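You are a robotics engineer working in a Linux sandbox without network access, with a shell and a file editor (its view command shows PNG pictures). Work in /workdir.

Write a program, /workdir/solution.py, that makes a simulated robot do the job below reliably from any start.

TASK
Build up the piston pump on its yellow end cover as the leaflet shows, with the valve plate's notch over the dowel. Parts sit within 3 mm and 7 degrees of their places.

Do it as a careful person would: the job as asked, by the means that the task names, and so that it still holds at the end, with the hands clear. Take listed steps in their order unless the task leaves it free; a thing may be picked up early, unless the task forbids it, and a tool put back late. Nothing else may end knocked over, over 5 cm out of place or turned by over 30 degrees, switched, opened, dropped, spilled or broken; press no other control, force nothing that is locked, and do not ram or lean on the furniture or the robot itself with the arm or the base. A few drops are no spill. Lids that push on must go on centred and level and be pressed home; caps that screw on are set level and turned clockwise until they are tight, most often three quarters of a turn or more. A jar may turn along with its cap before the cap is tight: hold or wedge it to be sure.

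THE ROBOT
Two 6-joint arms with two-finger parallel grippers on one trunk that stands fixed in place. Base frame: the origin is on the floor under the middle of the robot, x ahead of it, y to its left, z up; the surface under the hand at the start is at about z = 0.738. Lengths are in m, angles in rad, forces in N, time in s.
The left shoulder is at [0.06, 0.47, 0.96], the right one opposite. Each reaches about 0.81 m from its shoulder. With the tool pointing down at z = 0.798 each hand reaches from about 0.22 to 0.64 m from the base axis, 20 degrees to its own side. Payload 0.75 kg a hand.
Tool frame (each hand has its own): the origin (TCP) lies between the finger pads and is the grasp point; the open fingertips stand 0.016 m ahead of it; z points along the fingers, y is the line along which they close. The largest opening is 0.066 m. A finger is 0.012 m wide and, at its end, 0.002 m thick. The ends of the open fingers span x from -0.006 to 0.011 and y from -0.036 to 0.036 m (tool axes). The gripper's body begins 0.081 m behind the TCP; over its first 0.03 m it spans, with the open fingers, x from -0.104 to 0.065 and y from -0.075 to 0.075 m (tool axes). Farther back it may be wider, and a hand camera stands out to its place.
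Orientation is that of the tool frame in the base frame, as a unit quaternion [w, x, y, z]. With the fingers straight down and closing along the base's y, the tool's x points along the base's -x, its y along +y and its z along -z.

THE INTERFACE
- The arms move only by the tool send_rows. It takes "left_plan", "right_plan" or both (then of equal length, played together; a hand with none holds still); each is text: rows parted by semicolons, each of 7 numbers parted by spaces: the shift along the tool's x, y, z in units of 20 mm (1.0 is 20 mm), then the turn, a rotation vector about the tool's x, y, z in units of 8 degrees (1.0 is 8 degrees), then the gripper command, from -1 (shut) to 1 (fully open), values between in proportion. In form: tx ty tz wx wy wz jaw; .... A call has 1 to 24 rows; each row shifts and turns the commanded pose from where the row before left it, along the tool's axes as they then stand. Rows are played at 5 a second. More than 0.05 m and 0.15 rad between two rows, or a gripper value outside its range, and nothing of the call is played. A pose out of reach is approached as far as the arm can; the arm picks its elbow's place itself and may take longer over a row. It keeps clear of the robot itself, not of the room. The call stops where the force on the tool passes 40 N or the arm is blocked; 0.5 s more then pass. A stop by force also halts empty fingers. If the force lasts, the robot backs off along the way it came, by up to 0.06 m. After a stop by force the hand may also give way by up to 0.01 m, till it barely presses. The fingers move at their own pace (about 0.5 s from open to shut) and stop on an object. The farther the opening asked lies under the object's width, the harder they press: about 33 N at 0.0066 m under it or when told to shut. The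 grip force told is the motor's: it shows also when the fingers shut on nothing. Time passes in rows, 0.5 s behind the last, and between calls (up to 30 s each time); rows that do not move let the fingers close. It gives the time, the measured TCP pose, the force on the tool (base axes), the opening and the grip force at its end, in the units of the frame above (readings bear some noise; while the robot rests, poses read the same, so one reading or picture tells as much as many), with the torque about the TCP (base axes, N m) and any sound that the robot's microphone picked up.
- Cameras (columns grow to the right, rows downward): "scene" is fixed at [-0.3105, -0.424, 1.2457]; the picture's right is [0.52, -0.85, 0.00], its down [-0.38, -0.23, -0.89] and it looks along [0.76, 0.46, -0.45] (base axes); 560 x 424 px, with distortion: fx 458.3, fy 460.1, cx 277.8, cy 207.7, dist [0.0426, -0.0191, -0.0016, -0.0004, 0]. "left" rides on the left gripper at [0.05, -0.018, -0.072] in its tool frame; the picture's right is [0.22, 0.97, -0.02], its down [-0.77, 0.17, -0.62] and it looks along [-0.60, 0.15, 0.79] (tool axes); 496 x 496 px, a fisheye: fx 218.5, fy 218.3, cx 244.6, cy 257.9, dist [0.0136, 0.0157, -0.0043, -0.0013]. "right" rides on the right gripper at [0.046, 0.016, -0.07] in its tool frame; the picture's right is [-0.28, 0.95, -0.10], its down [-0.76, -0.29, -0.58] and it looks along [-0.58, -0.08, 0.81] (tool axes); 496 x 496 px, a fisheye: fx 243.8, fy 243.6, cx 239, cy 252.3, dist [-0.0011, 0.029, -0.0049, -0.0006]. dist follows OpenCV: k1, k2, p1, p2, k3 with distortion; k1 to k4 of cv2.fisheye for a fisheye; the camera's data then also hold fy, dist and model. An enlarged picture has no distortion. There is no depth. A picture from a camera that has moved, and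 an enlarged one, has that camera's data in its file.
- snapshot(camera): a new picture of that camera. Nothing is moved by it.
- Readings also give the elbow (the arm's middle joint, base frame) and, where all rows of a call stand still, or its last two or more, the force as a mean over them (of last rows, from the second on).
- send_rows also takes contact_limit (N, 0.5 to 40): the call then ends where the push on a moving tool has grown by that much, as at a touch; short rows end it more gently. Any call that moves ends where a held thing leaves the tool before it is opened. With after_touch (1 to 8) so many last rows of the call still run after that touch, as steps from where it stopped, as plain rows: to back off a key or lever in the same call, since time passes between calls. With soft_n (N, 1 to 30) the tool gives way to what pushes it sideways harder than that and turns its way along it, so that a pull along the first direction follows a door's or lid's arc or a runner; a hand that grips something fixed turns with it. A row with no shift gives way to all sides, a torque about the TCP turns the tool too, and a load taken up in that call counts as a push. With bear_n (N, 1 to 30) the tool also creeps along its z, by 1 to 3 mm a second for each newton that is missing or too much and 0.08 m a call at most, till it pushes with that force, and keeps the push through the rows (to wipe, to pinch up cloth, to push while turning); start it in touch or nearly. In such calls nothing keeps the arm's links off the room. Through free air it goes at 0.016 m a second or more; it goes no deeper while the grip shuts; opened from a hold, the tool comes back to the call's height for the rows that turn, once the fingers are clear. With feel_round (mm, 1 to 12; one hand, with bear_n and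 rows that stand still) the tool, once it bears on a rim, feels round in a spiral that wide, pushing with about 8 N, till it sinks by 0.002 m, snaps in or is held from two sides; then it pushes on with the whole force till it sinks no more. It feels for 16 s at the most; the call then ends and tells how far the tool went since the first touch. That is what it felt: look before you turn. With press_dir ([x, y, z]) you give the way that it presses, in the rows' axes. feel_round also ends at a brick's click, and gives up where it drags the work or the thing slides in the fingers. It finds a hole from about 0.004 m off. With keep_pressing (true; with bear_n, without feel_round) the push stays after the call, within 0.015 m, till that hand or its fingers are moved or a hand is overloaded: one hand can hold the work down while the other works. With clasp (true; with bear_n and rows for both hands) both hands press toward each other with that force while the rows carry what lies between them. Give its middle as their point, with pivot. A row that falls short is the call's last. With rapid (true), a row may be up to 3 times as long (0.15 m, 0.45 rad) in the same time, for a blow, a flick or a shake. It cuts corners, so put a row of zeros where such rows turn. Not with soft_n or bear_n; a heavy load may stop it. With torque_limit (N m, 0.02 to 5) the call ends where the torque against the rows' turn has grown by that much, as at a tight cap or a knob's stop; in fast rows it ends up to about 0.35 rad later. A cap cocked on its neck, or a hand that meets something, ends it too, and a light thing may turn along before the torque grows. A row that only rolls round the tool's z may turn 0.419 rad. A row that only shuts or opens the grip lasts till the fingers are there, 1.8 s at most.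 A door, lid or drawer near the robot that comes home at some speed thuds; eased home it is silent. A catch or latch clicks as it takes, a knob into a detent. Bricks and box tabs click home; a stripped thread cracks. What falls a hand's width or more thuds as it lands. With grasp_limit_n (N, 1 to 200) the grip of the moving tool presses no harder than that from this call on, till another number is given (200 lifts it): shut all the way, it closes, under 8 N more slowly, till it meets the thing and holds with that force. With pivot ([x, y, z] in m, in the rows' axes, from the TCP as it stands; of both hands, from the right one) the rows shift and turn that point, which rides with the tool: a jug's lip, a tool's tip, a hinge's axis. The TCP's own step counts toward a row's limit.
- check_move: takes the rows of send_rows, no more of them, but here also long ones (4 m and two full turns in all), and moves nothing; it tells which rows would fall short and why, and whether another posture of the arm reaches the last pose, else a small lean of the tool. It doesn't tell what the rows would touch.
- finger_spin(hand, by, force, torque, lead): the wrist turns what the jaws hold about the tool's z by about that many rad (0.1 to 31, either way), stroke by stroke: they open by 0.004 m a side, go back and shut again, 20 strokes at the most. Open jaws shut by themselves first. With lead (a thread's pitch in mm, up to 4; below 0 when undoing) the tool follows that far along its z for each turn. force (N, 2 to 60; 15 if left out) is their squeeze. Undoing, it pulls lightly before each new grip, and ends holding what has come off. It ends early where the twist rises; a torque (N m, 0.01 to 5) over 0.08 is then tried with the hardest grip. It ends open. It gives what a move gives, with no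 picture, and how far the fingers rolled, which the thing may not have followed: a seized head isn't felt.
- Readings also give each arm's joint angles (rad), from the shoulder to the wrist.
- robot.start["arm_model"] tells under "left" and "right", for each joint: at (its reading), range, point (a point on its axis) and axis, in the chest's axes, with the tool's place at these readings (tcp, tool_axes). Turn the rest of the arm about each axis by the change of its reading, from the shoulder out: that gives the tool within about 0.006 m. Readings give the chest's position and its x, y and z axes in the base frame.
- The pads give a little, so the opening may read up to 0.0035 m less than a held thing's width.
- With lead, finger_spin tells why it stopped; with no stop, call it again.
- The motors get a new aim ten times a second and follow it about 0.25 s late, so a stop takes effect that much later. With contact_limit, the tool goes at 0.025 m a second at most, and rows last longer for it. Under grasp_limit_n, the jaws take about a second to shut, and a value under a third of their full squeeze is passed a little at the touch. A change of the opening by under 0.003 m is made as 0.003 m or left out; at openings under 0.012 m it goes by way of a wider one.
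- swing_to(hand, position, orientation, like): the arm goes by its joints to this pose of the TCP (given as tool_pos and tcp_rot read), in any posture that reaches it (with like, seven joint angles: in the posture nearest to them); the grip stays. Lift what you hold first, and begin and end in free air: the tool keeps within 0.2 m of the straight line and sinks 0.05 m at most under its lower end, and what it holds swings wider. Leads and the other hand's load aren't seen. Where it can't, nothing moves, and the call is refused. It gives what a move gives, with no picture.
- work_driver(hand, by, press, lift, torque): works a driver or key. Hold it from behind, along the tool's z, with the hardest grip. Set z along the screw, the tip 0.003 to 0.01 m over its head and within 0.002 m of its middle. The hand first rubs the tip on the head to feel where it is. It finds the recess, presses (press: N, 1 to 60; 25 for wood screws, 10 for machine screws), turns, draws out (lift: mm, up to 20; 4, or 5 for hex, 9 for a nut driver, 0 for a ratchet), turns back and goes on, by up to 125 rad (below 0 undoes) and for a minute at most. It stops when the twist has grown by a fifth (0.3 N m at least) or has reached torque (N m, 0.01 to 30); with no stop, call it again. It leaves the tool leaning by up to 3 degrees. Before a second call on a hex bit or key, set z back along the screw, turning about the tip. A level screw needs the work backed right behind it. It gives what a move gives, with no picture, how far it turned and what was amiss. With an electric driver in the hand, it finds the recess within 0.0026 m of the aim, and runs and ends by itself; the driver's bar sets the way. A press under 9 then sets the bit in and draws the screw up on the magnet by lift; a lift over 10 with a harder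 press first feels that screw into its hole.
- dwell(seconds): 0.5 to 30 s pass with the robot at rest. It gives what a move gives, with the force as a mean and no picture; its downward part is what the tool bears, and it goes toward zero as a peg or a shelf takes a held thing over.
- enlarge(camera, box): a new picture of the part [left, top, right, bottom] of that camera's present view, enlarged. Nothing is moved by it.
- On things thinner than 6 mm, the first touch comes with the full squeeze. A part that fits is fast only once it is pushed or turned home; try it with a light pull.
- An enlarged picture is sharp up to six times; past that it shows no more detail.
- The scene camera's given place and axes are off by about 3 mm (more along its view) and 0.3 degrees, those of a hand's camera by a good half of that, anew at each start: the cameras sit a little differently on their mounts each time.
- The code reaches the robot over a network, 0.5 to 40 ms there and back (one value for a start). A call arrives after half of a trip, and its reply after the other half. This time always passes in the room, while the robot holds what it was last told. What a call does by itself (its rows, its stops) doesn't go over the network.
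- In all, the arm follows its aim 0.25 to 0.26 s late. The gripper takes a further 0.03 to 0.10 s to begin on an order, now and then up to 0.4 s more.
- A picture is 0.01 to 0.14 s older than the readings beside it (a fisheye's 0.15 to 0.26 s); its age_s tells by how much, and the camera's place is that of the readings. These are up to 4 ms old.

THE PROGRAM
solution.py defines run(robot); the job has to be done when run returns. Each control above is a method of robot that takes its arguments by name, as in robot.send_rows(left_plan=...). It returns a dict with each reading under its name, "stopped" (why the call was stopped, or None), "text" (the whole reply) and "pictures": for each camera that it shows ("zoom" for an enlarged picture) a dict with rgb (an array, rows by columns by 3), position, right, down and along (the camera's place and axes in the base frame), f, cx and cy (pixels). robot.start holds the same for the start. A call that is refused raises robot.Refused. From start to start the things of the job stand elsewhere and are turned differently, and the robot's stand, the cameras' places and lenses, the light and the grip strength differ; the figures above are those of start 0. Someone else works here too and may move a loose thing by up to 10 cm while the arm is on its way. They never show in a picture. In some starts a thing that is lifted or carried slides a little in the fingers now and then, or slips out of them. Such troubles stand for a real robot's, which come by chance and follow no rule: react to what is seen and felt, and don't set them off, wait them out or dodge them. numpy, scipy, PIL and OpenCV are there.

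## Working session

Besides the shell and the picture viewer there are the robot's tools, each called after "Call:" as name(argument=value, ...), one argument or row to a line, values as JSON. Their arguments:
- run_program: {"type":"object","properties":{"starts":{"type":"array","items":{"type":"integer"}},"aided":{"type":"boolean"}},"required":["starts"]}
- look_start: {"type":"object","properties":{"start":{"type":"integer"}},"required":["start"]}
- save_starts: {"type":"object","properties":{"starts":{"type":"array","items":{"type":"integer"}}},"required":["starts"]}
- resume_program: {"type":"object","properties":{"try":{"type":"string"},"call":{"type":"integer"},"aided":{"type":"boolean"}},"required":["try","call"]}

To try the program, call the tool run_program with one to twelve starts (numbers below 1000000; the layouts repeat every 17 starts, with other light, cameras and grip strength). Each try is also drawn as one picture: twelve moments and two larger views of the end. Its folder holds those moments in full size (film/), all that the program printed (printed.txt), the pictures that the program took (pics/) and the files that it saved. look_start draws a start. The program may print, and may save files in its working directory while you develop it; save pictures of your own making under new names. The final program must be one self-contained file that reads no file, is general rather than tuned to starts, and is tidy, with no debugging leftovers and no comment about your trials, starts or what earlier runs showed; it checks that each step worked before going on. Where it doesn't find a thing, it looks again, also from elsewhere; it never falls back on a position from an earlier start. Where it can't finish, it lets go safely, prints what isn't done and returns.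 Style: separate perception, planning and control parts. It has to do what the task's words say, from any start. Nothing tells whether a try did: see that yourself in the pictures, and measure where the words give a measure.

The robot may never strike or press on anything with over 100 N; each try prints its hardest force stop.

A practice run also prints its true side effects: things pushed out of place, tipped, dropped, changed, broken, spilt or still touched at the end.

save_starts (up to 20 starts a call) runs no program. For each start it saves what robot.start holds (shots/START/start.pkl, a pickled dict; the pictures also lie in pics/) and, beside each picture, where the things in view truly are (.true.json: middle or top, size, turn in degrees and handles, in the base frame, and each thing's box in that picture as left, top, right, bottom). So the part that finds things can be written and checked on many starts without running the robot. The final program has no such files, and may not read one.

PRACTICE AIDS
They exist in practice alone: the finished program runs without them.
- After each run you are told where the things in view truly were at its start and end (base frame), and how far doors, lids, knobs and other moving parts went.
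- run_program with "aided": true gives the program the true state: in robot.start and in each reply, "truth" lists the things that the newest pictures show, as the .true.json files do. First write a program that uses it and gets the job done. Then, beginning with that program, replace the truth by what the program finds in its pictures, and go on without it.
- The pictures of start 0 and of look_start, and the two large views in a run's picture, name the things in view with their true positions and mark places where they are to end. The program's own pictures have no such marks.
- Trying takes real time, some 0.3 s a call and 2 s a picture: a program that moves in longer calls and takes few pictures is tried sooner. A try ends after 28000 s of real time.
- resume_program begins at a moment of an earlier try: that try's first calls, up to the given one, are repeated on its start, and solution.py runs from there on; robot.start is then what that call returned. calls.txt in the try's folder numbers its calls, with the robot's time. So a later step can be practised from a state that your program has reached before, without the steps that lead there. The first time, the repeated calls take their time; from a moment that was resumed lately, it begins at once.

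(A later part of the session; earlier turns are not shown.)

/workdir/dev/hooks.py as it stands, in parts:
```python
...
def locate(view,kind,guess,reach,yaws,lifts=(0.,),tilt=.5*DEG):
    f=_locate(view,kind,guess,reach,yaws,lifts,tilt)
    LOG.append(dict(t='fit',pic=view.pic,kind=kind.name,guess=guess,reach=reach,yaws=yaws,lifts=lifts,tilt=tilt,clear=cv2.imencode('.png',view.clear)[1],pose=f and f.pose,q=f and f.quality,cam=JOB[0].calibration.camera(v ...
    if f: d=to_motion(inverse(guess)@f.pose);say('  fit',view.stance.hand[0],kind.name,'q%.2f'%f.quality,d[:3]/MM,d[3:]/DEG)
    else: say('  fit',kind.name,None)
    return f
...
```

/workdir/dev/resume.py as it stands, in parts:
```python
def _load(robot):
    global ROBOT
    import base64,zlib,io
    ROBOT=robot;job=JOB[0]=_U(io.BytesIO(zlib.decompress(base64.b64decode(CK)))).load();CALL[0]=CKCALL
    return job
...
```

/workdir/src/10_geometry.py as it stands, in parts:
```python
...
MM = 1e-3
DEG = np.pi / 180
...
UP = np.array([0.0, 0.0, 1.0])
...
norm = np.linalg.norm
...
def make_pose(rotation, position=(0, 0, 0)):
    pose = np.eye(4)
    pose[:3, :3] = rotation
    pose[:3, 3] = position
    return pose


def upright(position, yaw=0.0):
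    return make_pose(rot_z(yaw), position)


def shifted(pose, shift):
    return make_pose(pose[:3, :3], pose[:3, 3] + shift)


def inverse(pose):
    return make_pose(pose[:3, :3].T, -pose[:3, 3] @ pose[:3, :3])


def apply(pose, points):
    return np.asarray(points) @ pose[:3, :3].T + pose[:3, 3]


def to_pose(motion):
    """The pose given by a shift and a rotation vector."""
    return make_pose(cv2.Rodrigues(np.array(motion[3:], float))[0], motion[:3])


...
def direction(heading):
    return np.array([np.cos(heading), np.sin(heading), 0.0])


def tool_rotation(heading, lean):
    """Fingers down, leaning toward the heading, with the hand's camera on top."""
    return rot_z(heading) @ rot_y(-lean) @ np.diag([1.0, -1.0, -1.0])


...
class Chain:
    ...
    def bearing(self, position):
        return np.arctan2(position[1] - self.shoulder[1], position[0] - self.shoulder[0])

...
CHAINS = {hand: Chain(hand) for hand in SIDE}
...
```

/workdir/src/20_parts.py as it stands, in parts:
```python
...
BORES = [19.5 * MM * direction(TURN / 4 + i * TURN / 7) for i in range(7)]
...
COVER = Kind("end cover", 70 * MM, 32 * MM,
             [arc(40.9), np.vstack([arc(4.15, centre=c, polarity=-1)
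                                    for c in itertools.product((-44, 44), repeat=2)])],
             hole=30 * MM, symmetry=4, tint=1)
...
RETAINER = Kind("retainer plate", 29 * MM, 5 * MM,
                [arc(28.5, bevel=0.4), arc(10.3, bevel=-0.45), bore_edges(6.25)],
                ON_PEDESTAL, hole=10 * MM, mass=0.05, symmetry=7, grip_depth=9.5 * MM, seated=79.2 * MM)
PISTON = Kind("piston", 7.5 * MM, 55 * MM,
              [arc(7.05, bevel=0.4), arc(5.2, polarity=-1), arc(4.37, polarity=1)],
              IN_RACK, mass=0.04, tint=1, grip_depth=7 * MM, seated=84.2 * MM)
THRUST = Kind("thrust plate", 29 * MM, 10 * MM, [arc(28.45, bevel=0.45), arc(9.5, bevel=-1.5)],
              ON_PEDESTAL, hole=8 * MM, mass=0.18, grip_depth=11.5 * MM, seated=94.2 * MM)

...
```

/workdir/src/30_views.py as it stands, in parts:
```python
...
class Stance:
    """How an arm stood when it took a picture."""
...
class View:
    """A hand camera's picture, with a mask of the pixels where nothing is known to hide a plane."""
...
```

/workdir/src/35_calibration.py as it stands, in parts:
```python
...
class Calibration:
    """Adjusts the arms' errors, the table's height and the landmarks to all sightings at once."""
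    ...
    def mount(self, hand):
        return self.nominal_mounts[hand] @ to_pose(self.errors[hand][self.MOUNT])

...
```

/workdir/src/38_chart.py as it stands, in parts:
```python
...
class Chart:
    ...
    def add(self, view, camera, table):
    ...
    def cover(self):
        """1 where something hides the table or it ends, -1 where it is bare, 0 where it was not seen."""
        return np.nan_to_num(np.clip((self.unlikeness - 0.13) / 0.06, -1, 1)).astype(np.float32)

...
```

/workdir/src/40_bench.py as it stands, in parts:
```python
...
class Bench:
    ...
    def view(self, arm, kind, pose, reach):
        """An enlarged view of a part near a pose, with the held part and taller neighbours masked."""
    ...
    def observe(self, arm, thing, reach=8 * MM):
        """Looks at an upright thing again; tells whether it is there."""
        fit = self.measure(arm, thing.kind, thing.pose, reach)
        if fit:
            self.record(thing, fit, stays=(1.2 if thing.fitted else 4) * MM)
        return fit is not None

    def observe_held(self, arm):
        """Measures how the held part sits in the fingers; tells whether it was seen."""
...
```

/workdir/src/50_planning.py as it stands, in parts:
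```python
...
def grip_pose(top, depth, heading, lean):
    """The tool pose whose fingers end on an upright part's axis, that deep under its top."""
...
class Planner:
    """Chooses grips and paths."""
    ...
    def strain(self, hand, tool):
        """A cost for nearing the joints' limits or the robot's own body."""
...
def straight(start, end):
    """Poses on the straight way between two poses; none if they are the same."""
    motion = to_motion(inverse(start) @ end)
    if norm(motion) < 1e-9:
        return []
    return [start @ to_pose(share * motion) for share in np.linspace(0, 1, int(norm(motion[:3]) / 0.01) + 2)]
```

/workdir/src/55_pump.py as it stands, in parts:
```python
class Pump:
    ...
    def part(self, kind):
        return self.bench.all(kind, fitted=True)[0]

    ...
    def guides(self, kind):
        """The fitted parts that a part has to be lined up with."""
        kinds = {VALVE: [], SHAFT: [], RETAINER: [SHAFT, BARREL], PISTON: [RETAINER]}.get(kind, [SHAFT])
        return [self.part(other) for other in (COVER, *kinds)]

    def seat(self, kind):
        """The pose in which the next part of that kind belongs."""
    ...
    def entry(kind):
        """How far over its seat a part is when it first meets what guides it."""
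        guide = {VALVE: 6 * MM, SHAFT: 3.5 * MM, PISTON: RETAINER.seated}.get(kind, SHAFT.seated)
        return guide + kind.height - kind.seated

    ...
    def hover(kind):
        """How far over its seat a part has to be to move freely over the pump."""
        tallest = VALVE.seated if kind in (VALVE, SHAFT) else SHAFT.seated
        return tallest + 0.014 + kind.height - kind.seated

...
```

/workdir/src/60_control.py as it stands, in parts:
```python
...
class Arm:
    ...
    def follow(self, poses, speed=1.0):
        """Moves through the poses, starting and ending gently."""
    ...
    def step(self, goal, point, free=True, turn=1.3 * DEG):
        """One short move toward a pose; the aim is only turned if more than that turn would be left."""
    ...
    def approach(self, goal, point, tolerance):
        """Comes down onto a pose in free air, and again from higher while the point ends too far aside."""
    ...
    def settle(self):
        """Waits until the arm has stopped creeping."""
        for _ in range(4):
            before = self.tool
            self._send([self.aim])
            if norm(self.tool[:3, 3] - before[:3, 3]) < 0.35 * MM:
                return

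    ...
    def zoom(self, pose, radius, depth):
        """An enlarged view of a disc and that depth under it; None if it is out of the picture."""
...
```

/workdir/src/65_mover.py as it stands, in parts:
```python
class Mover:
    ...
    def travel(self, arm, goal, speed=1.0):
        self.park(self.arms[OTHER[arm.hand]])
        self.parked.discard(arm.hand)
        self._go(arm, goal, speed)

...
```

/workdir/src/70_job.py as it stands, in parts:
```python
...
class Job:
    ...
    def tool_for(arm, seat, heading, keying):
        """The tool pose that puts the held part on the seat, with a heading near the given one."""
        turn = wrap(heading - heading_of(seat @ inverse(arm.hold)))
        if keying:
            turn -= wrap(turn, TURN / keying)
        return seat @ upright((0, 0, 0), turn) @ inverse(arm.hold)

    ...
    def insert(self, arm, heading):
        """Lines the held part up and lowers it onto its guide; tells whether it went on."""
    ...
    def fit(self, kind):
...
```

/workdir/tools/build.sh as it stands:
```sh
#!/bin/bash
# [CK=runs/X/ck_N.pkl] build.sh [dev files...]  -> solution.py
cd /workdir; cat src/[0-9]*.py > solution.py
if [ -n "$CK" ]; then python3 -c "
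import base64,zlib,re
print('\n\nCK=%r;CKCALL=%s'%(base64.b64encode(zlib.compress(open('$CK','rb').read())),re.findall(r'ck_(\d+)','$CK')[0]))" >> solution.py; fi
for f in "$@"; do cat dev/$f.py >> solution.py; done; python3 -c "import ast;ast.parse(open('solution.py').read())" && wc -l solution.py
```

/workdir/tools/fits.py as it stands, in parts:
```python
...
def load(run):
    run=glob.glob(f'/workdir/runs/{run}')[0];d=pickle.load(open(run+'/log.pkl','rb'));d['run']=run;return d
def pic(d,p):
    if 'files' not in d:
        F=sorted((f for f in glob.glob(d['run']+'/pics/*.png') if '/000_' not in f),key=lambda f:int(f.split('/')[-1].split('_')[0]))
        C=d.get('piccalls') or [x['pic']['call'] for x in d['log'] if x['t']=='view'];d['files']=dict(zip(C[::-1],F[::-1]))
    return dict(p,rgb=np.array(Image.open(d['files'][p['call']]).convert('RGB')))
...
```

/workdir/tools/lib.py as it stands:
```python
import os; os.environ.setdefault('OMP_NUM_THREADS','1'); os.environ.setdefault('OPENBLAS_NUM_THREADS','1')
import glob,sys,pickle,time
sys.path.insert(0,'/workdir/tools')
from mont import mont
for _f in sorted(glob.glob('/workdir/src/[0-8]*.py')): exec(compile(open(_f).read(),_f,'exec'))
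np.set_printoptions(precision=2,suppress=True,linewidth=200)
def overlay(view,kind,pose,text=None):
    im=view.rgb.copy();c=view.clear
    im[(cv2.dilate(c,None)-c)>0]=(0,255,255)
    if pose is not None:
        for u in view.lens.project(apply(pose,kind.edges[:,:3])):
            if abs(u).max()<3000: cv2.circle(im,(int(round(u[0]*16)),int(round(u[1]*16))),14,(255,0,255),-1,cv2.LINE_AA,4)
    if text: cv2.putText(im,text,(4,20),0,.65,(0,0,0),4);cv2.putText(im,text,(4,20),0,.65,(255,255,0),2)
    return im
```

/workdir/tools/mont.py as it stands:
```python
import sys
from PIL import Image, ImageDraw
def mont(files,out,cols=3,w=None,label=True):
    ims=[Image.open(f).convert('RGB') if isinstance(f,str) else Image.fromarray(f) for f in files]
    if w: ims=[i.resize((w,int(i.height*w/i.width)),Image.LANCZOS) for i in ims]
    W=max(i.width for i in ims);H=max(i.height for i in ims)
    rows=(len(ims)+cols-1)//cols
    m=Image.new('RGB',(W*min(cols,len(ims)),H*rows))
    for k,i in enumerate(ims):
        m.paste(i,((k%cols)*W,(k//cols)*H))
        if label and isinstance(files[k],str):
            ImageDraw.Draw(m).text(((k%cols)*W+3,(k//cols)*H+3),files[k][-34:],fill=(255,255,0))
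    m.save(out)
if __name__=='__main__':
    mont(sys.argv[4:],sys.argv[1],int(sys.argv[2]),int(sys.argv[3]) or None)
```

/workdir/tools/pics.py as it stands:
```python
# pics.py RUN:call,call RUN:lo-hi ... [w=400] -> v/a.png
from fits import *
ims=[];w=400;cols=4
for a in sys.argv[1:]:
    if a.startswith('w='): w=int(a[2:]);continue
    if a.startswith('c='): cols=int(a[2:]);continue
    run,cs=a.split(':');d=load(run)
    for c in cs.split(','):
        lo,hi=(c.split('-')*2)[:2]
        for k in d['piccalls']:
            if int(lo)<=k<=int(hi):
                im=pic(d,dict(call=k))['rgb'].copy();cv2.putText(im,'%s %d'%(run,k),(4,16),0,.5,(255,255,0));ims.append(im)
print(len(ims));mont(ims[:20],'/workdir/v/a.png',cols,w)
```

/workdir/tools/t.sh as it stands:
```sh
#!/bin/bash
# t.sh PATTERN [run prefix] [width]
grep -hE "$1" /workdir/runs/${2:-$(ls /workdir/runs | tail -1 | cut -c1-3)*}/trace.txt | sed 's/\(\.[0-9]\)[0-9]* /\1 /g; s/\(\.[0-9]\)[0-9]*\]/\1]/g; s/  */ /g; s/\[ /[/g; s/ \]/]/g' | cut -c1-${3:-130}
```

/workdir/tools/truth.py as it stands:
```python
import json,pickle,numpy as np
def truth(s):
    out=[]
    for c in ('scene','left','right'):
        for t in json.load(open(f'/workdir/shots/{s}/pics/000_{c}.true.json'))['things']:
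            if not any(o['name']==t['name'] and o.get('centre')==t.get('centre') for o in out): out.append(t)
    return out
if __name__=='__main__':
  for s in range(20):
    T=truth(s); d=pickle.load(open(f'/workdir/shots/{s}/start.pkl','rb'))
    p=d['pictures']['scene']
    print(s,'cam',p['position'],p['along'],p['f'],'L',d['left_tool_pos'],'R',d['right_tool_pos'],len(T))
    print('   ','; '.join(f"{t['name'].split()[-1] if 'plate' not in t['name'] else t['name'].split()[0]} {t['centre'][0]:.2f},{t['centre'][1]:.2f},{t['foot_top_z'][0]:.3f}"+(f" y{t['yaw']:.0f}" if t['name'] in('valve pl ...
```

View /workdir/v/a.png

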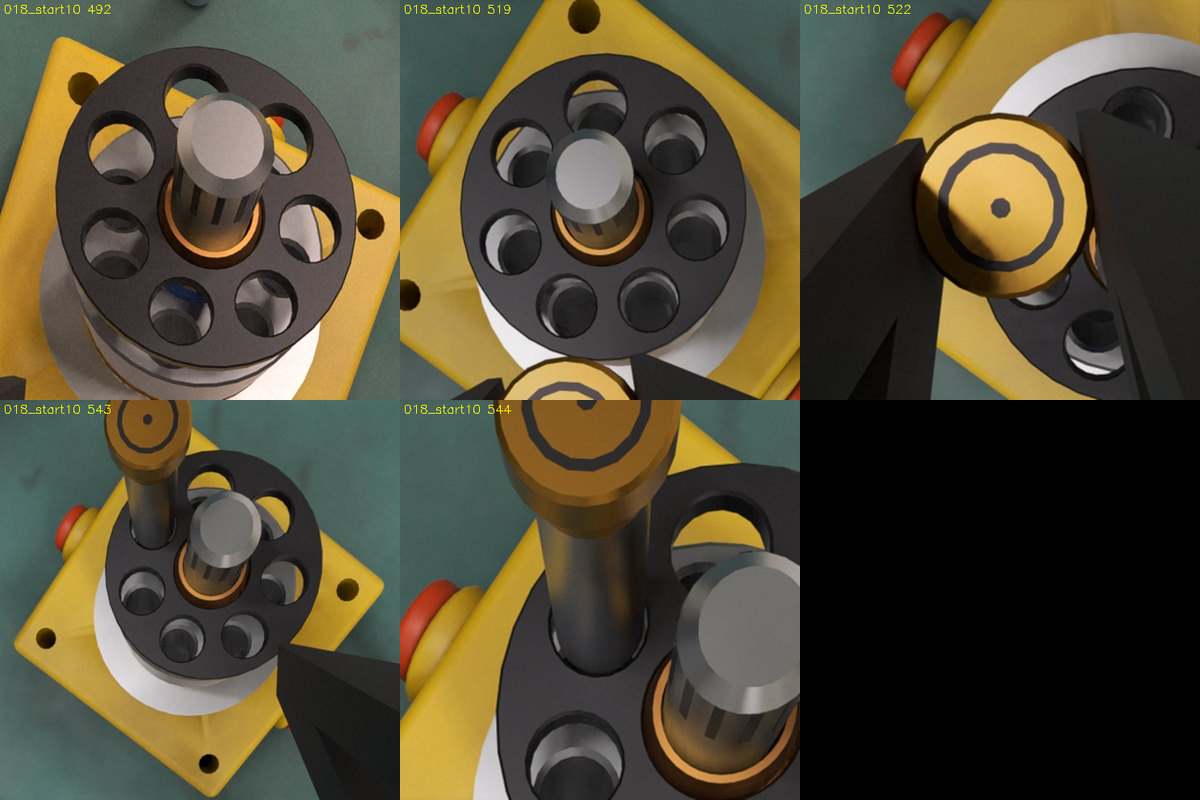

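```bash
cd /workdir && cp dev/x1.py dev/x_tip.py && cat > dev/x1.py <<'EOF'
def _run(robot):
    job=_load(robot);b=job.bench;m=job.mover;p=job.pump
    L=m.arms['left'];cover=p.part(COVER)
    R=tool_rotation(100*DEG,-25*DEG);eye=cover.top+[-0.04,0.19,0.10]
    m.travel(L,make_pose(R,eye-R@job.calibration.mount('left')[:3,3]));m.parked.add('left');L.settle()
    def watch(*a): L.zoom(shifted(cover.pose,0.14*UP),0.03,0.1);say(' X pic',*a)
    def ins(arm,heading):
        kind=PISTON;entry,hover=p.entry(kind),p.hover(kind)
        seated=lambda:job.tool_for(arm,p.seat(kind),heading,0)
        aside=(cover.top-p.seat(kind)[:3,3])*[1,1,0]-(0.035+kind.radius)*direction(heading)
        m.travel(arm,shifted(seated(),(hover+4*MM)*UP+aside),0.7)
        def held():
            arm.settle();h=arm.hold.copy();b.observe_held(arm);arm.hold[:3,:3]=h[:3,:3]
        held()
        for g in p.guides(kind): b.observe(arm,g)
        arm.follow(straight(arm.tool,shifted(seated(),hover*UP)),0.4);held()
        goal,foot=seated(),apply(arm.hold,-kind.height*UP)
        arm.approach(shifted(goal,(entry+2*MM)*UP),foot,0.8*MM);watch('above')
        for h in (48,44,39,34,29,24,20,16,12):
            arm.step(shifted(goal,h*MM*UP),foot,free=False);watch(h)
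        return True
    job.insert=ins
    def ver(arm,t,h):
        watch('gone');t.pose=p.seat(PISTON);t.fitted=True
    job.verify=ver;globals()['_P']=type('P',(),dict(__init__=lambda *a:None,dump=lambda *a:None))
    p.release=lambda k:12*MM
    job.planner.plans=functools.partial(job.planner.plans,hands=['right'])
    for i in range(2): job.fit(PISTON)
EOF
CK=runs/018_start10/ck_492.pkl tools/build.sh hooks resume x1
```

```text
1941 solution.py
```

Call:
resume_program(
  try="018_start10",
  call=492,
)

```text
start 10: the program ran to its end; ended at 690 s after 131 calls; force stops 0; side effects: none; picture: runs/034_start10/film.png
truly, at the start (base frame, m): valve plate middle [0.421, 0.117, 0.762], turned -126.0 degrees; cylinder barrel middle [0.51, 0.175, 0.771], turned -136.0 degrees; barrel spring middle [0.26, 0.115, 0.746], turned 5.0 degrees; ball guide middle [0.485, 0.323, 0.757], turned -91.0 degrees; retainer plate middle [0.394, 0.201, 0.76], turned 88.0 degrees; drive shaft middle [0.483, -0.364, 0.809], turned 89.0 degrees; thrust plate middle [0.368, 0.285, 0.763], turned 46.0 degrees; pump piston middle [0.322, -0.054, 0.767], turned -8.0 degrees; pump piston middle [0.334, -0.238, 0.767], turned -27.0 degrees; pump piston middle [0.333, -0.352, 0.767], turned 163.0 degrees; pump piston middle [0.478, -0.458, 0.767], turned 119.0 degrees; pump piston middle [0.523, -0.142, 0.767], turned -19.0 degrees; pump piston middle [0.427, -0.188, 0.767], turned -143.0 degrees; pump piston middle [0.615, -0.281, 0.767], turned -168.0 degrees; parts board middle [0.441, 0.215, 0.75], turned -73.0 degrees; pump end cover middle [0.466, -0.056, 0.759], turned -72.0 degrees
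truly, at the end (base frame, m): valve plate middle [0.466, -0.056, 0.776], turned -73.0 degrees; cylinder barrel middle [0.466, -0.057, 0.802], turned -135.0 degrees; barrel spring middle [0.466, -0.057, 0.83], turned 44.0 degrees; ball guide middle [0.467, -0.058, 0.844], turned -100.0 degrees; retainer plate middle [0.466, -0.059, 0.849], turned 125.0 degrees; drive shaft middle [0.466, -0.057, 0.815], turned 125.0 degrees; thrust plate middle [0.368, 0.285, 0.763], turned 46.0 degrees; pump piston middle [0.457, -0.042, 0.862], turned -6.0 degrees; pump piston middle [0.334, -0.238, 0.767], turned -27.0 degrees; pump piston middle [0.333, -0.352, 0.767], turned 163.0 degrees; pump piston middle [0.478, -0.458, 0.767], turned 119.0 degrees; pump piston middle [0.523, -0.142, 0.767], turned -19.0 degrees; pump piston middle [0.427, -0.188, 0.767], turned -143.0 degrees; pump piston middle [0.466, -0.073, 0.868], turned -150.0 degrees; pump end cover middle [0.466, -0.056, 0.759], turned -72.0 degrees; parts board middle [0.44, 0.215, 0.75], turned -73.0 degrees
```

```bash
cd /workdir; tools/t.sh 'HELD|PICK|TROUBLE|rec|Error'; grep -B1 ' X pic' runs/034*/trace.txt | grep -v '^--' | paste - - | sed 's/\(\.[0-9]\)[0-9]* /\1 /g; s/  */ /g' | awk '{print}' | cut -c1-70
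```

```text
 496 544.9 PICK piston [325.2 -54.6 794.9] right lean 33 head 122 -> 112 cost 0.9 real 482 cpu 2
 501 556.5 rec piston [325. -55.1 793.7] -0.0 dz -0.6
 505 559.1 rec piston [324.7 -55.2 793.7] -0.0 dz -0.3
 522 581.3 HELD piston True [-1.5 -0.1 -0.9] [1.2 -0.0 -0.9] tilt 1.8 M 0.09
 523 581.3 rec end cover [468.5 -58.0 771.5] -72.9 dz -0.2
 524 581.3 rec retainer plate [468.7 -60.2 850.2] 18.0 dz -0.5
 527 584.0 HELD piston True [-1.7 -0.1 -1.1] [0.1 -0.0 -0.0] tilt 1.8 M 0.05
 562 620.2 PICK piston [615.7 -283.2 793.6] right lean 27 head 54 -> 79 cost 0.0 real 602 cpu 5
 568 629.4 rec piston [616.9 -283.0 794.3] -0.0 dz -0.1
 571 631.3 rec piston [617.2 -283.0 794.2] -0.0 dz -0.1
 589 655.3 HELD piston True [-0.3 -0.9 -0.2] [0.0 -0. -1.6] tilt 1.7 M 0.04
 590 655.3 rec end cover [468.8 -58.0 771.8] -72.8 dz 0.0
 594 657.5 HELD piston True [-0.0 -0.8 -0.0] [-0.0 -0.0 0.1] tilt 1.2 M 0.08
 540 598.4 step [-0.6 -0.0 -0.86] [-0.0 -0.2 0.85] [1. 0. 1.] [-1.1 0.
 542 599.8 step [-0.7 -0.5 0.21] [-0.2 -0.2 0.75] [0. 0. 1.] [-0.1 -0.
 544 601.1 step [-0.4 0.8 1.23] [-0.5 -0.1 0.63] [0. 0. 1.] [-0.4 0.0 
 546 602.7 step [-0.1 2.3 4.08] [-0.8 0.2 -0.2 ] [-1. 1. 1.] [ 2.7 -3.
 548 604.4 step [-0.1 2.4 4.28] [-0.7 0.3 0. ] [-1. 1. 1.] [ 0.6 -0.3 
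 550 606.1 step [1.0 3.6 8.04] [-0.9 0.5 -0.28] [-1. 1. 1.] [ 0.7 0.0 
 552 608.3 step [ 1.0 6.3 12.38] [-1.3 1.2 -0.3 ] [-1. 1. 1.] [ 0.3 -0
 554 610.8 step [ 1.2 8.8 15.31] [-1.6 1.8 -0.52] [-1. 1. 1.] [ 0.2 -2
 556 613.8 step [ 1.8 8.9 19.25] [-1.3 1.5 -0.72] [-1. 1. -1.] [ 0.1 -
 558 617.1 step [ 1.3 7.0 10.83] [-1.2 1.1 -1.15] [-1. 1. 1.] [ -0.9 -
 561 620.2 follow [467.0 -44.2 900.11] [-1.5 -0.5 -2.56]	 562 620.2 X 
 601 665.6 step [ 0.3 -0.5 0.02] [-0.3 -0.3 -0.26] [-1. 1. -1.] [ 0.3 
 603 666.9 step [ 0.9 -0.4 0.38] [-0.7 0.1 -0.44] [0. 0. 1.] [-4.1 -2.
 605 668.3 step [2.6 0.4 3.25] [-1.2 0.5 -0.32] [1. 1. 1.] [-2.4 3.1 -
 607 670.0 step [3.7 2.4 7.93] [-1.4 1.1 0.02] [1. 1. 1.] [-0.4 -0.1 -
 609 672.2 step [ 4.5 4.0 12.42] [-1.6 1.5 -0.14] [1. 1. 1.] [ 0.5 -0.
 611 674.9 step [ 5.6 6.6 16.77] [-1.9 2.0 -0.23] [0. 1. 1.] [ 0.2 -0.
 613 678.1 step [ 3.9 5.9 13.35] [-1.4 1.7 -0.59] [-1. 1. 1.] [ 2.2 -3
 615 680.8 step [ 4.5 7.3 17.23] [-1.6 2.1 -0.58] [-1. 1. 1.] [-0.0 0.
 617 684.0 step [ 6.4 8.8 20.72] [-1.9 2.6 -0.61] [-1. 1. 1.] [ 0.3 -0
 619 687.5 step [ 8.1 9.9 24.31] [-2.4 3.2 -0.59] [-1. 1. 1.] [-0.9 -0
 622 690.1 follow [463.2 -88.5 890.67] [ 1.1 -1.3 -1.37]	 623 690.1 X 
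```

```bash
cd /workdir && python3 tools/pics.py 034_start10:541-549,553,559,562 w=400 c=4
```

```text
8
```

View /workdir/v/a.png

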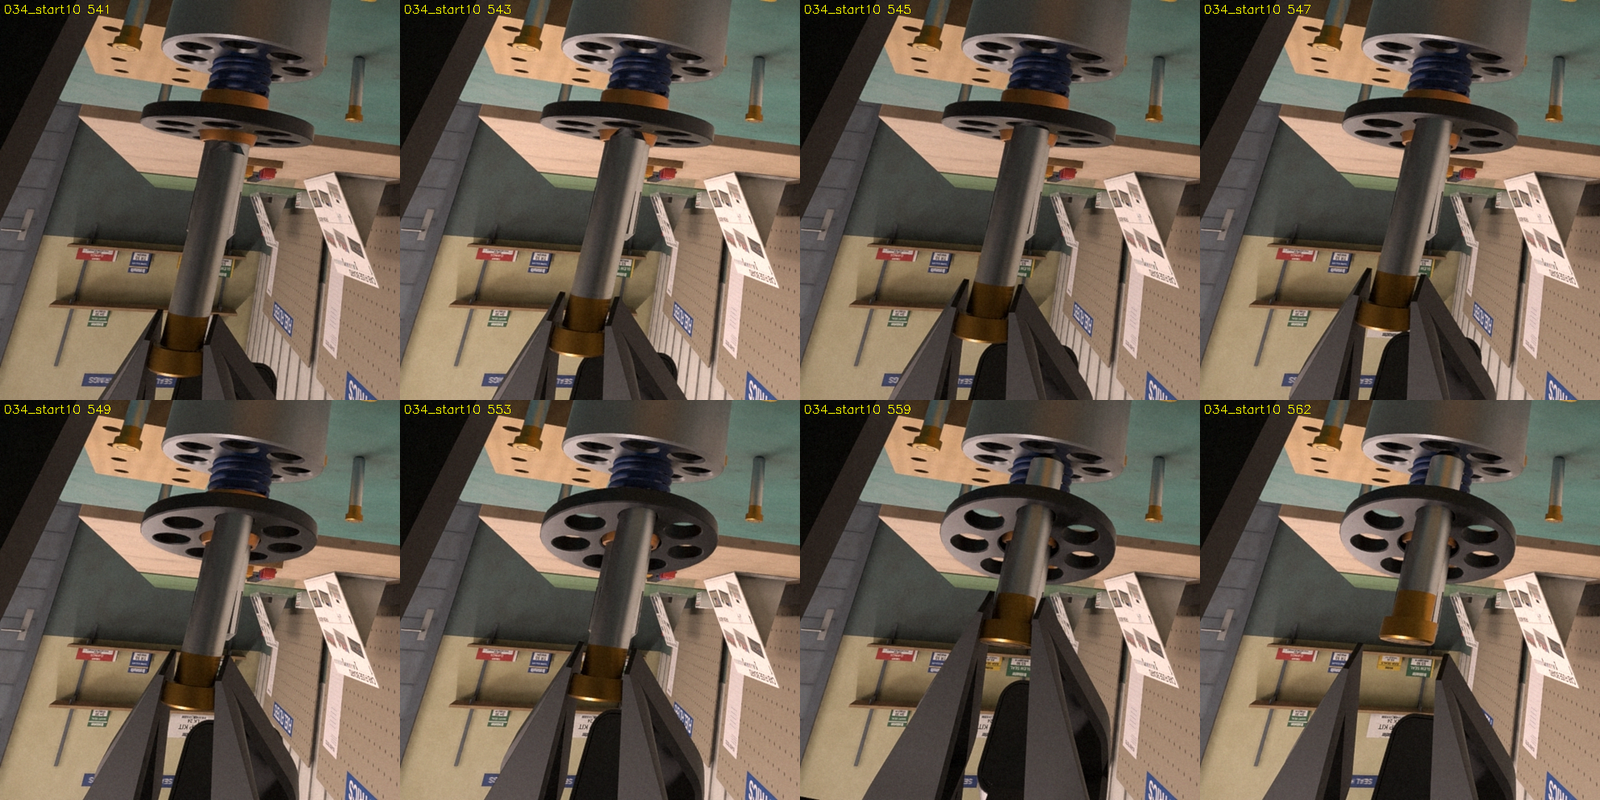

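```bash
cd /workdir && cat > tools/m1.py <<'EOF'
from fits import *
def V(d,c):
    v=[x for x in d['log'] if x['t']=='view' and x['pic']['call']==c][0]
    return View(pic(d,v['pic']),Stance(v['hand'],v['joints'],v['load']),v['mount'],v['op'],v['plane']),v['cam']
if __name__=='__main__':
  d=load('018_start10');ims=[]
  R=[t[1] for t in d['things'] if t[0].startswith('ret')][0]
  for c in (519,543):
    v,cam=V(d,c);best=None
    for ax,ay in itertools.product((-8,-4,0,4,8),repeat=2):
        f=locate(v,RETAINER,inverse(cam)@R@to_pose([0,0,0,ax*DEG,ay*DEG,0]),6*MM,[0],(0,),4*DEG)
        if f and (best is None or f.quality>best.quality): best=f
    P=cam@best.pose;print(c,best.quality,P[:3,3]/MM,P[:3,2]/DEG,[apply(P,b)/MM for b in BORES[:1]]);ims.append(overlay(v,RETAINER,best.pose))
  g=upright(apply(P,BORES[0])+0.046*UP);best=None
  for ax,ay in itertools.product((-16,-8,0,8,16),repeat=2):
        f=locate(v,PISTON,inverse(cam)@g@to_pose([0,0,0,ax*DEG,ay*DEG,0]),16*MM,[0],(-.006,0,.006),8*DEG)
        if f and (best is None or f.quality>best.quality): best=f
  P=cam@best.pose;print(best.quality,P[:3,3]/MM,P[:3,2]/DEG);ims.append(overlay(v,PISTON,best.pose))
  d=load('034_start10')
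  for c in (541,562,623): ims.append(pic(d,dict(call=c))['rgb'][::-1,::-1].copy())
  mont(ims,'/workdir/v/a.png',3,520)
EOF
python3 tools/m1.py
```

```text
519 0.8019496750541577 [469.21 -60.74 847.77] [-1.45 -6.46 56.91] [array([463.02, -42.35, 849.7 ])]
543 0.7580403266122313 [468.82 -60.3  847.85] [-2.41 -2.72 57.18] [array([462.53, -41.85, 848.46])]
1.0 [462.79 -41.66 899.23] [-2.68 -1.3  57.22]
```

View /workdir/v/a.png

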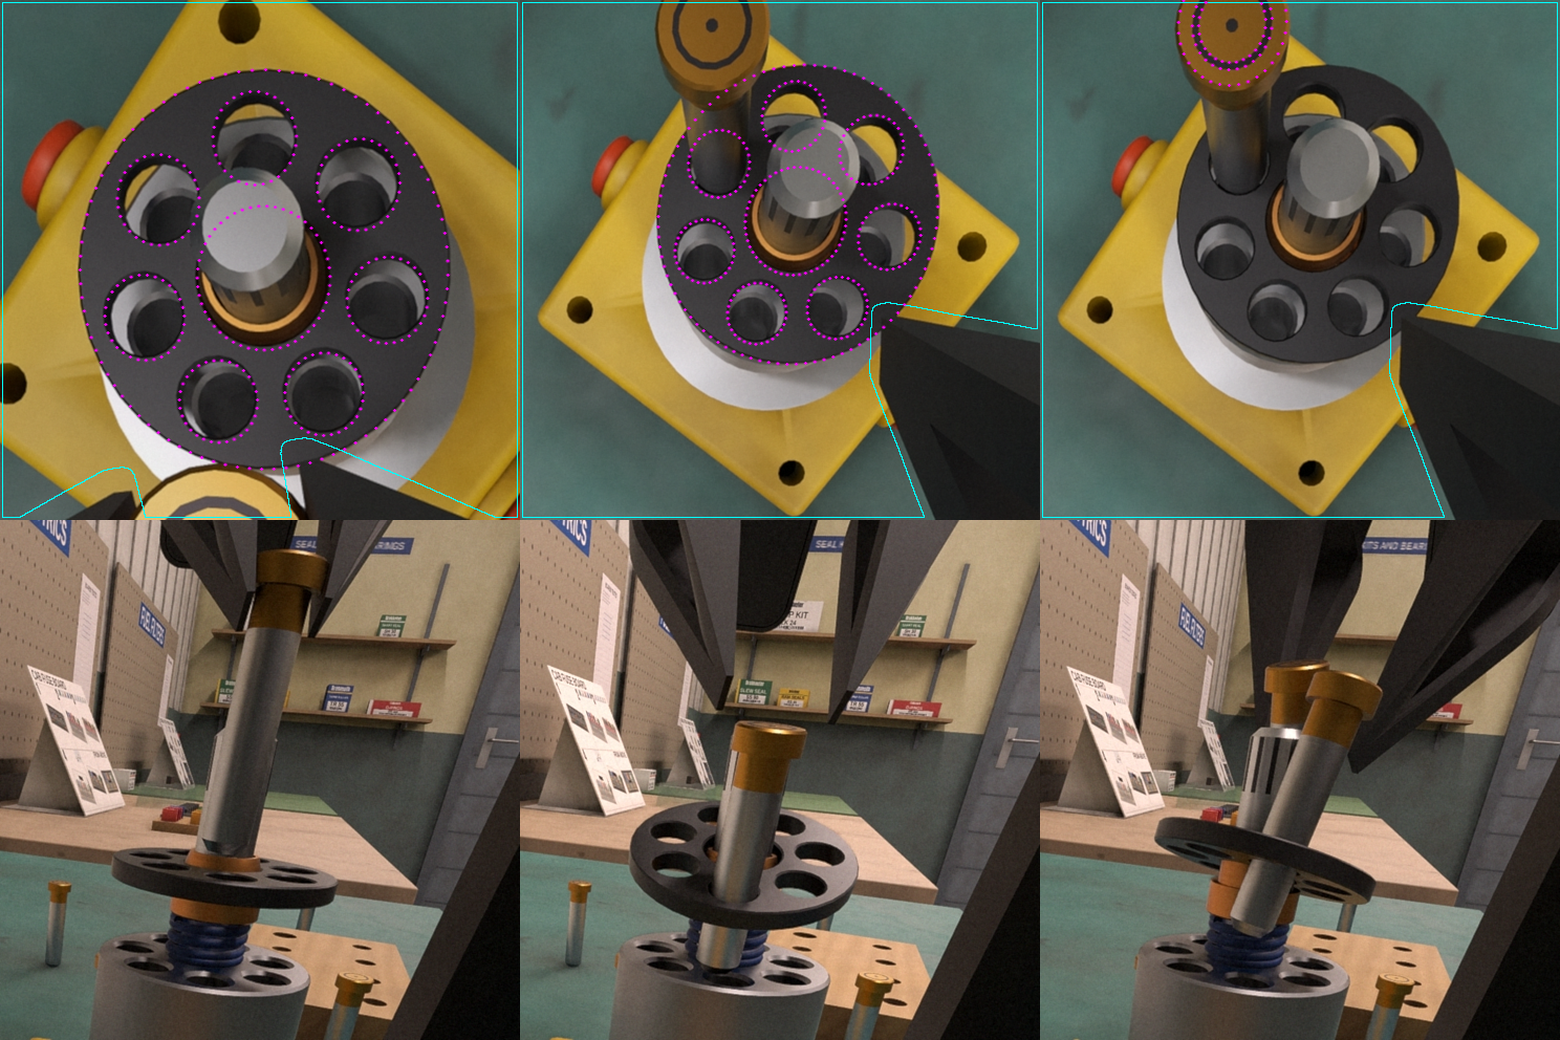

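```bash
cd /workdir && cat > tools/m2.py <<'EOF'
from fits import *
d=load('034_start10');ims=[]
for c in (541,543,545,547,549,555,557,559):
    im=pic(d,dict(call=c))['rgb'][::-1,::-1][260:470,110:320].copy();im=cv2.resize(im,None,fx=2,fy=2,interpolation=cv2.INTER_CUBIC);im=(255*(im/255.)**.7).astype(np.uint8);ims.append(im)
mont(ims,'/workdir/v/a.png',4,400)
for e in d['log']:
    if e['t']=='send' and 538<=e['call']<=559: print(e['call'],e['ft'],e['tool'][:3,3]/MM)
EOF
python3 tools/m2.py
```

```text
538 [ 6.    3.8   0.5  -0.05  0.05  0.  ] [467.19 -49.92 918.81]
539 [ 6.5   3.3   1.1  -0.12  0.04 -0.02] [467.03 -50.05 913.82]
540 [ 8.2   5.4   0.3  -0.13  0.04 -0.01] [465.44 -49.14 911.72]
542 [ 5.6   3.4  -0.1  -0.1   0.06 -0.03] [465.12 -49.59 907.8 ]
544 [ 3.6   2.6   1.7  -0.12  0.06 -0.01] [465.15 -48.51 904.79]
546 [ 1.4   0.7   3.7  -0.12  0.11  0.01] [465.07 -47.56 902.59]
548 [-2.6  -1.5   3.9  -0.06  0.05  0.  ] [465.23 -47.49 897.78]
550 [ 0.4  -0.3   7.2  -0.13  0.14 -0.01] [466.17 -46.66 896.49]
552 [-1.1  -1.    9.2  -0.06  0.18 -0.05] [466.12 -44.75 895.71]
554 [ 3.6   4.9  13.4  -0.05  0.16 -0.03] [466.11 -42.96 894.54]
556 [-5.3  -1.6  10.2   0.12  0.05 -0.11] [466.83 -42.45 894.54]
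558 [ 1.5   3.4   7.1   0.06  0.08 -0.02] [466.11 -44.07 882.18]
```

View /workdir/v/a.png

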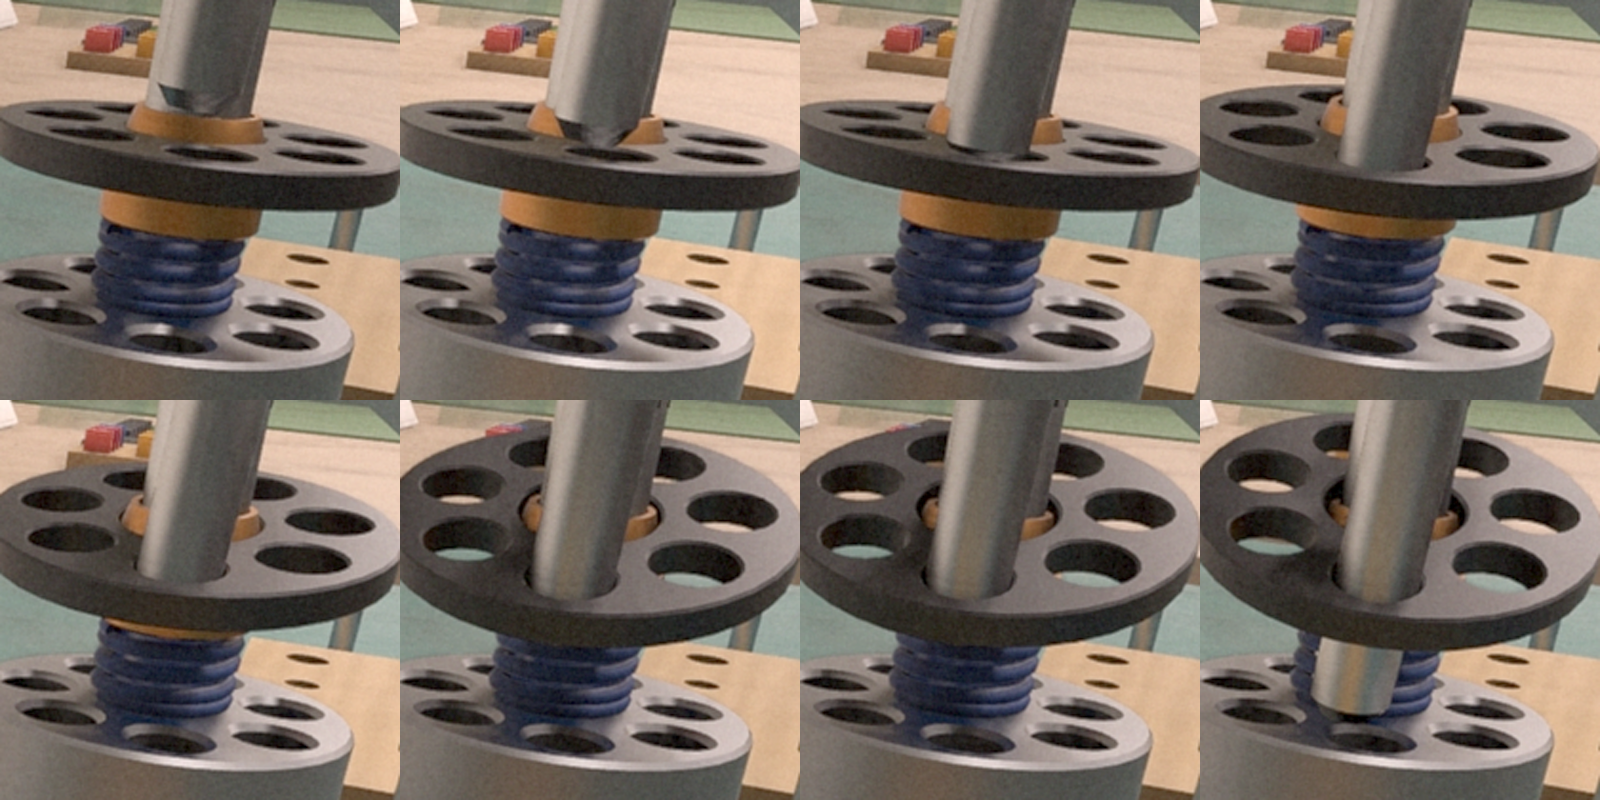

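```bash
cd /workdir && ls runs/034_start10 | head -20; ls runs | tr '\n' ' '; cat > tools/m3.py <<'EOF'
from m1 import *
import os
ims=[]
for run in sorted(os.listdir('/workdir/runs')):
    if not os.path.exists(f'/workdir/runs/{run}/log.pkl') or run<'010': continue
    d=load(run)
    if 'things' not in d: continue
    T=[t for t in d['things'] if t[0].startswith('ret') and t[2]]
    if not T: continue
    C=[t[1] for t in d['things'] if t[0].startswith('end')][0];R=T[0][1]
    for e in d['log']:
      if e['t']=='fit' and e['kind'].startswith('ret') and norm((e['cam']@e['guess'])[:3,3]-R[:3,3])<.01:
        c=e['pic']['call'];v=view(d,e);cam=e['cam'];best=None
        for ax,ay in itertools.product((-6,0,6),repeat=2):
            f=locate(v,RETAINER,inverse(cam)@R@to_pose([0,0,-.002,ax*DEG,ay*DEG,0]),6*MM,[-.1,0,.1],(0,),4*DEG)
            if f and (best is None or f.quality>best.quality): best=f
        P=cam@best.pose;print(run,c,'%.2f'%best.quality,(P-C)[:3,3]/MM,P[:2,2]/DEG);ims.append(overlay(v,RETAINER,None,run))
mont(ims[:12],'/workdir/v/a.png',4,400)
EOF
python3 tools/m3.py; python3 - <<'EOF'
import sys; sys.path.insert(0,'/workdir/tools')
from truth import truth
for s in (0,2):
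  for t in truth(s):
    if 'piston' not in t['name'] and (s==0 or 'cover' in t['name']): print(s,{k:v for k,v in t.items() if k!='box'})
EOF
```

```text
calls.txt
ck_496.pkl
ck_562.pkl
film
film.png
log.pkl
pics
printed.txt
solution.py
trace.txt
002_start0 003_start0 004_start0 004_start13 004_start4 005_start0 005_start4 006_start4 007_start13 008_start10 009_start10 009_start3 010_start10 010_start3 011_start10 011_start3 012_start0 012_start10 012_start3 012_start8 013_start1 013_start2 013_start3 013_start5 014_start1 015_start1 016_start2 017_start2 018_start1 018_start10 018_start2 018_start3 018_start5 019_start2 020_start2 021_start2 022_start2 024_start2 025_start2 026_start2 027_start2 028_start2 029_start2 030_start2 031_start2 032_start2 033_start1 034_start10 012_start3 354 0.92 [ 1.02  0.65 76.73] [-2.47  0.23]
012_start3 380 0.96 [ 1.3   1.35 76.63] [-0.8   6.26]
018_start10 492 0.97 [-0.36 -1.97 76.92] [-0.52  0.44]
018_start10 519 0.95 [ 0.04 -2.71 76.25] [-2.06 -6.53]
032_start2 535 0.96 [ 0.92  1.22 76.83] [-1.7  -2.08]
033_start1 523 0.96 [ 0.8  -1.61 76.84] [-0.37 -2.89]
034_start10 524 0.90 [-0.01 -2.08 75.9 ] [ 2.95 -3.68]
034_start10 591 0.48 [ 0.14 -0.43 80.23] [-5.81 13.38]
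0 {'name': 'valve plate', 'centre': [0.4, 0.194, 0.759], 'size': [0.058, 0.058, 0.008], 'yaw': 22.0, 'tilt': 0, 'foot_top_z': [0.755, 0.763]}
0 {'name': 'cylinder barrel', 'centre': [0.671, 0.183, 0.759], 'size': [0.058, 0.058, 0.044], 'yaw': -27.0, 'tilt': 0, 'foot_top_z': [0.737, 0.781]}
0 {'name': 'barrel spring', 'centre': [0.501, 0.265, 0.752], 'size': [0.022, 0.022, 0.012], 'yaw': 157.0, 'tilt': 0, 'foot_top_z': [0.746, 0.758]}
0 {'name': 'ball guide', 'centre': [0.595, 0.38, 0.745], 'size': [0.024, 0.024, 0.016], 'yaw': 25.0, 'tilt': 0, 'foot_top_z': [0.737, 0.753]}
0 {'name': 'retainer plate', 'centre': [0.38, 0.108, 0.758], 'size': [0.058, 0.058, 0.005], 'yaw': 76.0, 'tilt': 0, 'foot_top_z': [0.755, 0.76]}
0 {'name': 'drive shaft', 'centre': [0.417, -0.388, 0.806], 'size': [0.015, 0.015, 0.13], 'yaw': -79.0, 'tilt': 0, 'foot_top_z': [0.741, 0.871]}
0 {'name': 'thrust plate', 'centre': [0.421, 0.279, 0.76], 'size': [0.058, 0.058, 0.01], 'yaw': -1.0, 'tilt': 0, 'foot_top_z': [0.755, 0.765]}
0 {'name': 'parts board', 'centre': [0.447, 0.183, 0.748], 'size': [0.27, 0.19, 0.021], 'yaw': -104.0, 'tilt': 0, 'foot_top_z': [0.737, 0.758]}
0 {'name': 'pump end cover', 'centre': [0.456, -0.071, 0.757], 'size': [0.136, 0.112, 0.038], 'yaw': -120.0, 'tilt': 0, 'foot_top_z': [0.737, 0.776]}
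2 {'name': 'pump end cover', 'centre': [0.491, -0.069, 0.761], 'size': [0.136, 0.112, 0.038], 'yaw': -140.0, 'tilt': 0, 'foot_top_z': [0.742, 0.781]}
```

```bash
cd /workdir && python3 - <<'EOF'
from tools.sub import sub
sub('20_parts.py','seated=79.2 * MM','seated=77 * MM')
sub('20_parts.py','seated=84.2 * MM','seated=82 * MM')
sub('20_parts.py','seated=94.2 * MM','seated=92 * MM')
EOF
cat > tools/m4.py <<'EOF'
from lib import *
from truth import truth
from scipy.spatial import cKDTree
cal=Calibration({});pl=Planner(cal)
for s in (10,1,8,15,16):
    c=[t for t in truth(s) if 'cover' in t['name']][0];top=np.r_[c['centre'][:2],c['foot_top_z'][0]+.109]
    print(s,top,'bearing',CHAINS['left'].bearing(top)/DEG,CHAINS['right'].bearing(top)/DEG)
    for lean in (55,65,75):
        print(lean,' '.join('%d:%.1f'%(h,pl.strain('left',grip_pose(top,.008,h*DEG,lean*DEG))) for h in range(-130,10,15)))
    for lean in (10,20,30,40,50):
        print('R',lean,' '.join('%d:%.1f'%(h,pl.strain('right',grip_pose(top+.08*UP,.008,h*DEG,lean*DEG))) for h in range(10,150,15)))
    if s==8: break
EOF
python3 tools/m4.py | sed 's/[-0-9]*:inf//g'; cat dev/x_twohand.py | head -30
```

```text
10 [ 0.47 -0.06  0.85] bearing -52.33677380954611 45.55896548083216
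55   -100:0.2 -85:0.0 -70:0.4   -25:0.0 -10:0.1 5:0.8
65   -100:0.1 -85:0.0 -70:0.0  -40:0.4 -25:0.0 -10:0.0 5:1.0
75   -100:0.1 -85:0.0 -70:0.4   -25:0.0 -10:0.0 
R 10 10:0.3 25:0.3  55:1.1 70:0.3 85:0.4 100:0.5 115:0.7  
R 20 10:0.1 25:0.0  55:0.4 70:0.0 85:0.1 100:0.2 115:0.4  
R 30 10:0.0 25:0.0  55:0.0 70:0.0 85:0.0 100:0.1 115:0.3 130:1.0 
R 40 10:0.0 25:0.0 40:0.1 55:0.0 70:0.0 85:0.0 100:0.0 115:0.2 130:0.9 
R 50 10:0.0 25:0.1   70:0.0 85:0.0 100:0.0 115:0.1 130:0.9 
1 [ 0.45 -0.09  0.86] bearing -54.89120400680802 44.11176450476023
55   -100:0.3 -85:0.0 -70:0.6  -40:0.6 -25:0.0 -10:0.3 
65   -100:0.2 -85:0.0 -70:0.2  -40:0.2 -25:0.0 -10:0.2 
75   -100:0.2 -85:0.0 -70:0.5  -40:0.5 -25:0.0 -10:0.1 
R 10 10:0.1 25:0.0  55:0.5 70:0.1 85:0.1 100:0.1 115:0.2 130:0.3 145:0.5
R 20 10:0.0 25:0.0  55:0.1 70:0.0 85:0.0 100:0.0 115:0.1 130:0.3 145:0.7
R 30 10:0.0 25:0.0  55:0.0 70:0.0 85:0.0 100:0.0 115:0.1 130:0.3 145:1.0
R 40 10:0.0 25:0.0 40:0.5 55:0.0 70:0.0 85:0.0 100:0.0 115:0.0 130:0.3 
R 50 10:0.0 25:0.2   70:0.0 85:0.0 100:0.0 115:0.0 130:0.3 
8 [ 0.56 -0.03  0.84] bearing -44.94241632138485 41.65495564986874
55    -85:0.4 -70:0.1   -25:0.2 -10:0.2 
65    -85:0.3 -70:0.0 -55:0.8  -25:0.1 -10:0.1 
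75    -85:0.4 -70:0.0   -25:0.1 -10:0.1 
R 10          
R 20          
R 30 10:0.8 25:0.5  55:0.4 70:0.7     
R 40 10:0.2 25:0.1  55:0.1 70:0.2 85:0.6    
R 50 10:0.0 25:0.0  55:0.1 70:0.0 85:0.2    
def _run(robot):
    job=_load(robot);b=job.bench
    thing=b.all(RETAINER)[0];other=b.all(THRUST)[0]
    arm=job.mover.arms['left'];head,lean=-85*DEG,36*DEG
    job.mover.travel(arm,grip_pose(thing.top+.06*UP,.007,head,lean));arm.set_opening(.066);arm.settle();b.observe(arm,thing,.01)
    def rel(tag):
        o=[]
        for t in (thing,other):
            p=t.pose
            v=arm.zoom(p,t.kind.radius+.01,0);f=v and locate(v,t.kind,inverse(arm.camera)@p,.01,np.arange(-12,13,4)*DEG,(0,.004),2*DEG)
            if f: d=to_motion(inverse(t.pose)@b.pose_of(f));d[:3]=rot_z(-head)@t.pose[:3,:3]@d[:3];d[3:]=rot_z(-head)@t.pose[:3,:3]@d[3:];o+=['q%.2f'%f.quality,d[:3]/MM,d[3:5]/DEG]
        say('X',tag,rot_z(-head)@(apply(arm.tool,tip)-apply(g0,tip))/MM,rot_z(-head)@to_motion(arm.tool@inverse(g0))[3:]/DEG,arm._ft[2],job.mover.arms['right']._ft[2],10*rot_z(-head)@arm._ft[3:],arm.opening/MM,*o)
    tip=np.array([-.8,0,16])*MM
    job.mover.travel(arm,grip_pose(thing.top+.02*UP,7*MM,head,lean));arm.settle();b.observe(arm,other,.01);b.observe(arm,thing,.01)
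    goal=grip_pose(thing.top,9*MM,head,lean);point=apply(inverse(goal),thing.top)
    arm.approach(shifted(goal,11*MM*UP),point,1.2*MM);arm.lower(goal,point,7*MM)
    g0=arm.tool;rel('open')
    hold=inverse(arm.tool)@thing.pose
    arm.set_opening(.055,rows=5);arm.set_opening(0);arm.held,arm.hold=thing,hold
    rel('shut')
    KP=np.array([210,210,200,65,70,20.])
    def aim(a,q,p,F,M=(0,0,0)):
        tau=a.chain.screws(q).T@np.r_[F,np.cross(p,F)+M]
        return q+tau/KP+a._lead(q,np.clip(tau/.3,-1,1))
    q=arm.joints;p=apply(arm.chain.forward(q),point)
    def wiggle(F):
        arm._send([aim(arm,q,p,F*UP)]*2);rel('pull %s'%F)
        for amp in (.4,):
            if arm.tool[2,3]-g0[2,3]>.012: return True
            arm._send([aim(arm,q,p,F*UP,amp*np.sin(i*TURN/5)*direction(i*.15)) for i in range(22)]+[aim(arm,q,p,F*UP)]*2);rel('wig %s'%amp)
```

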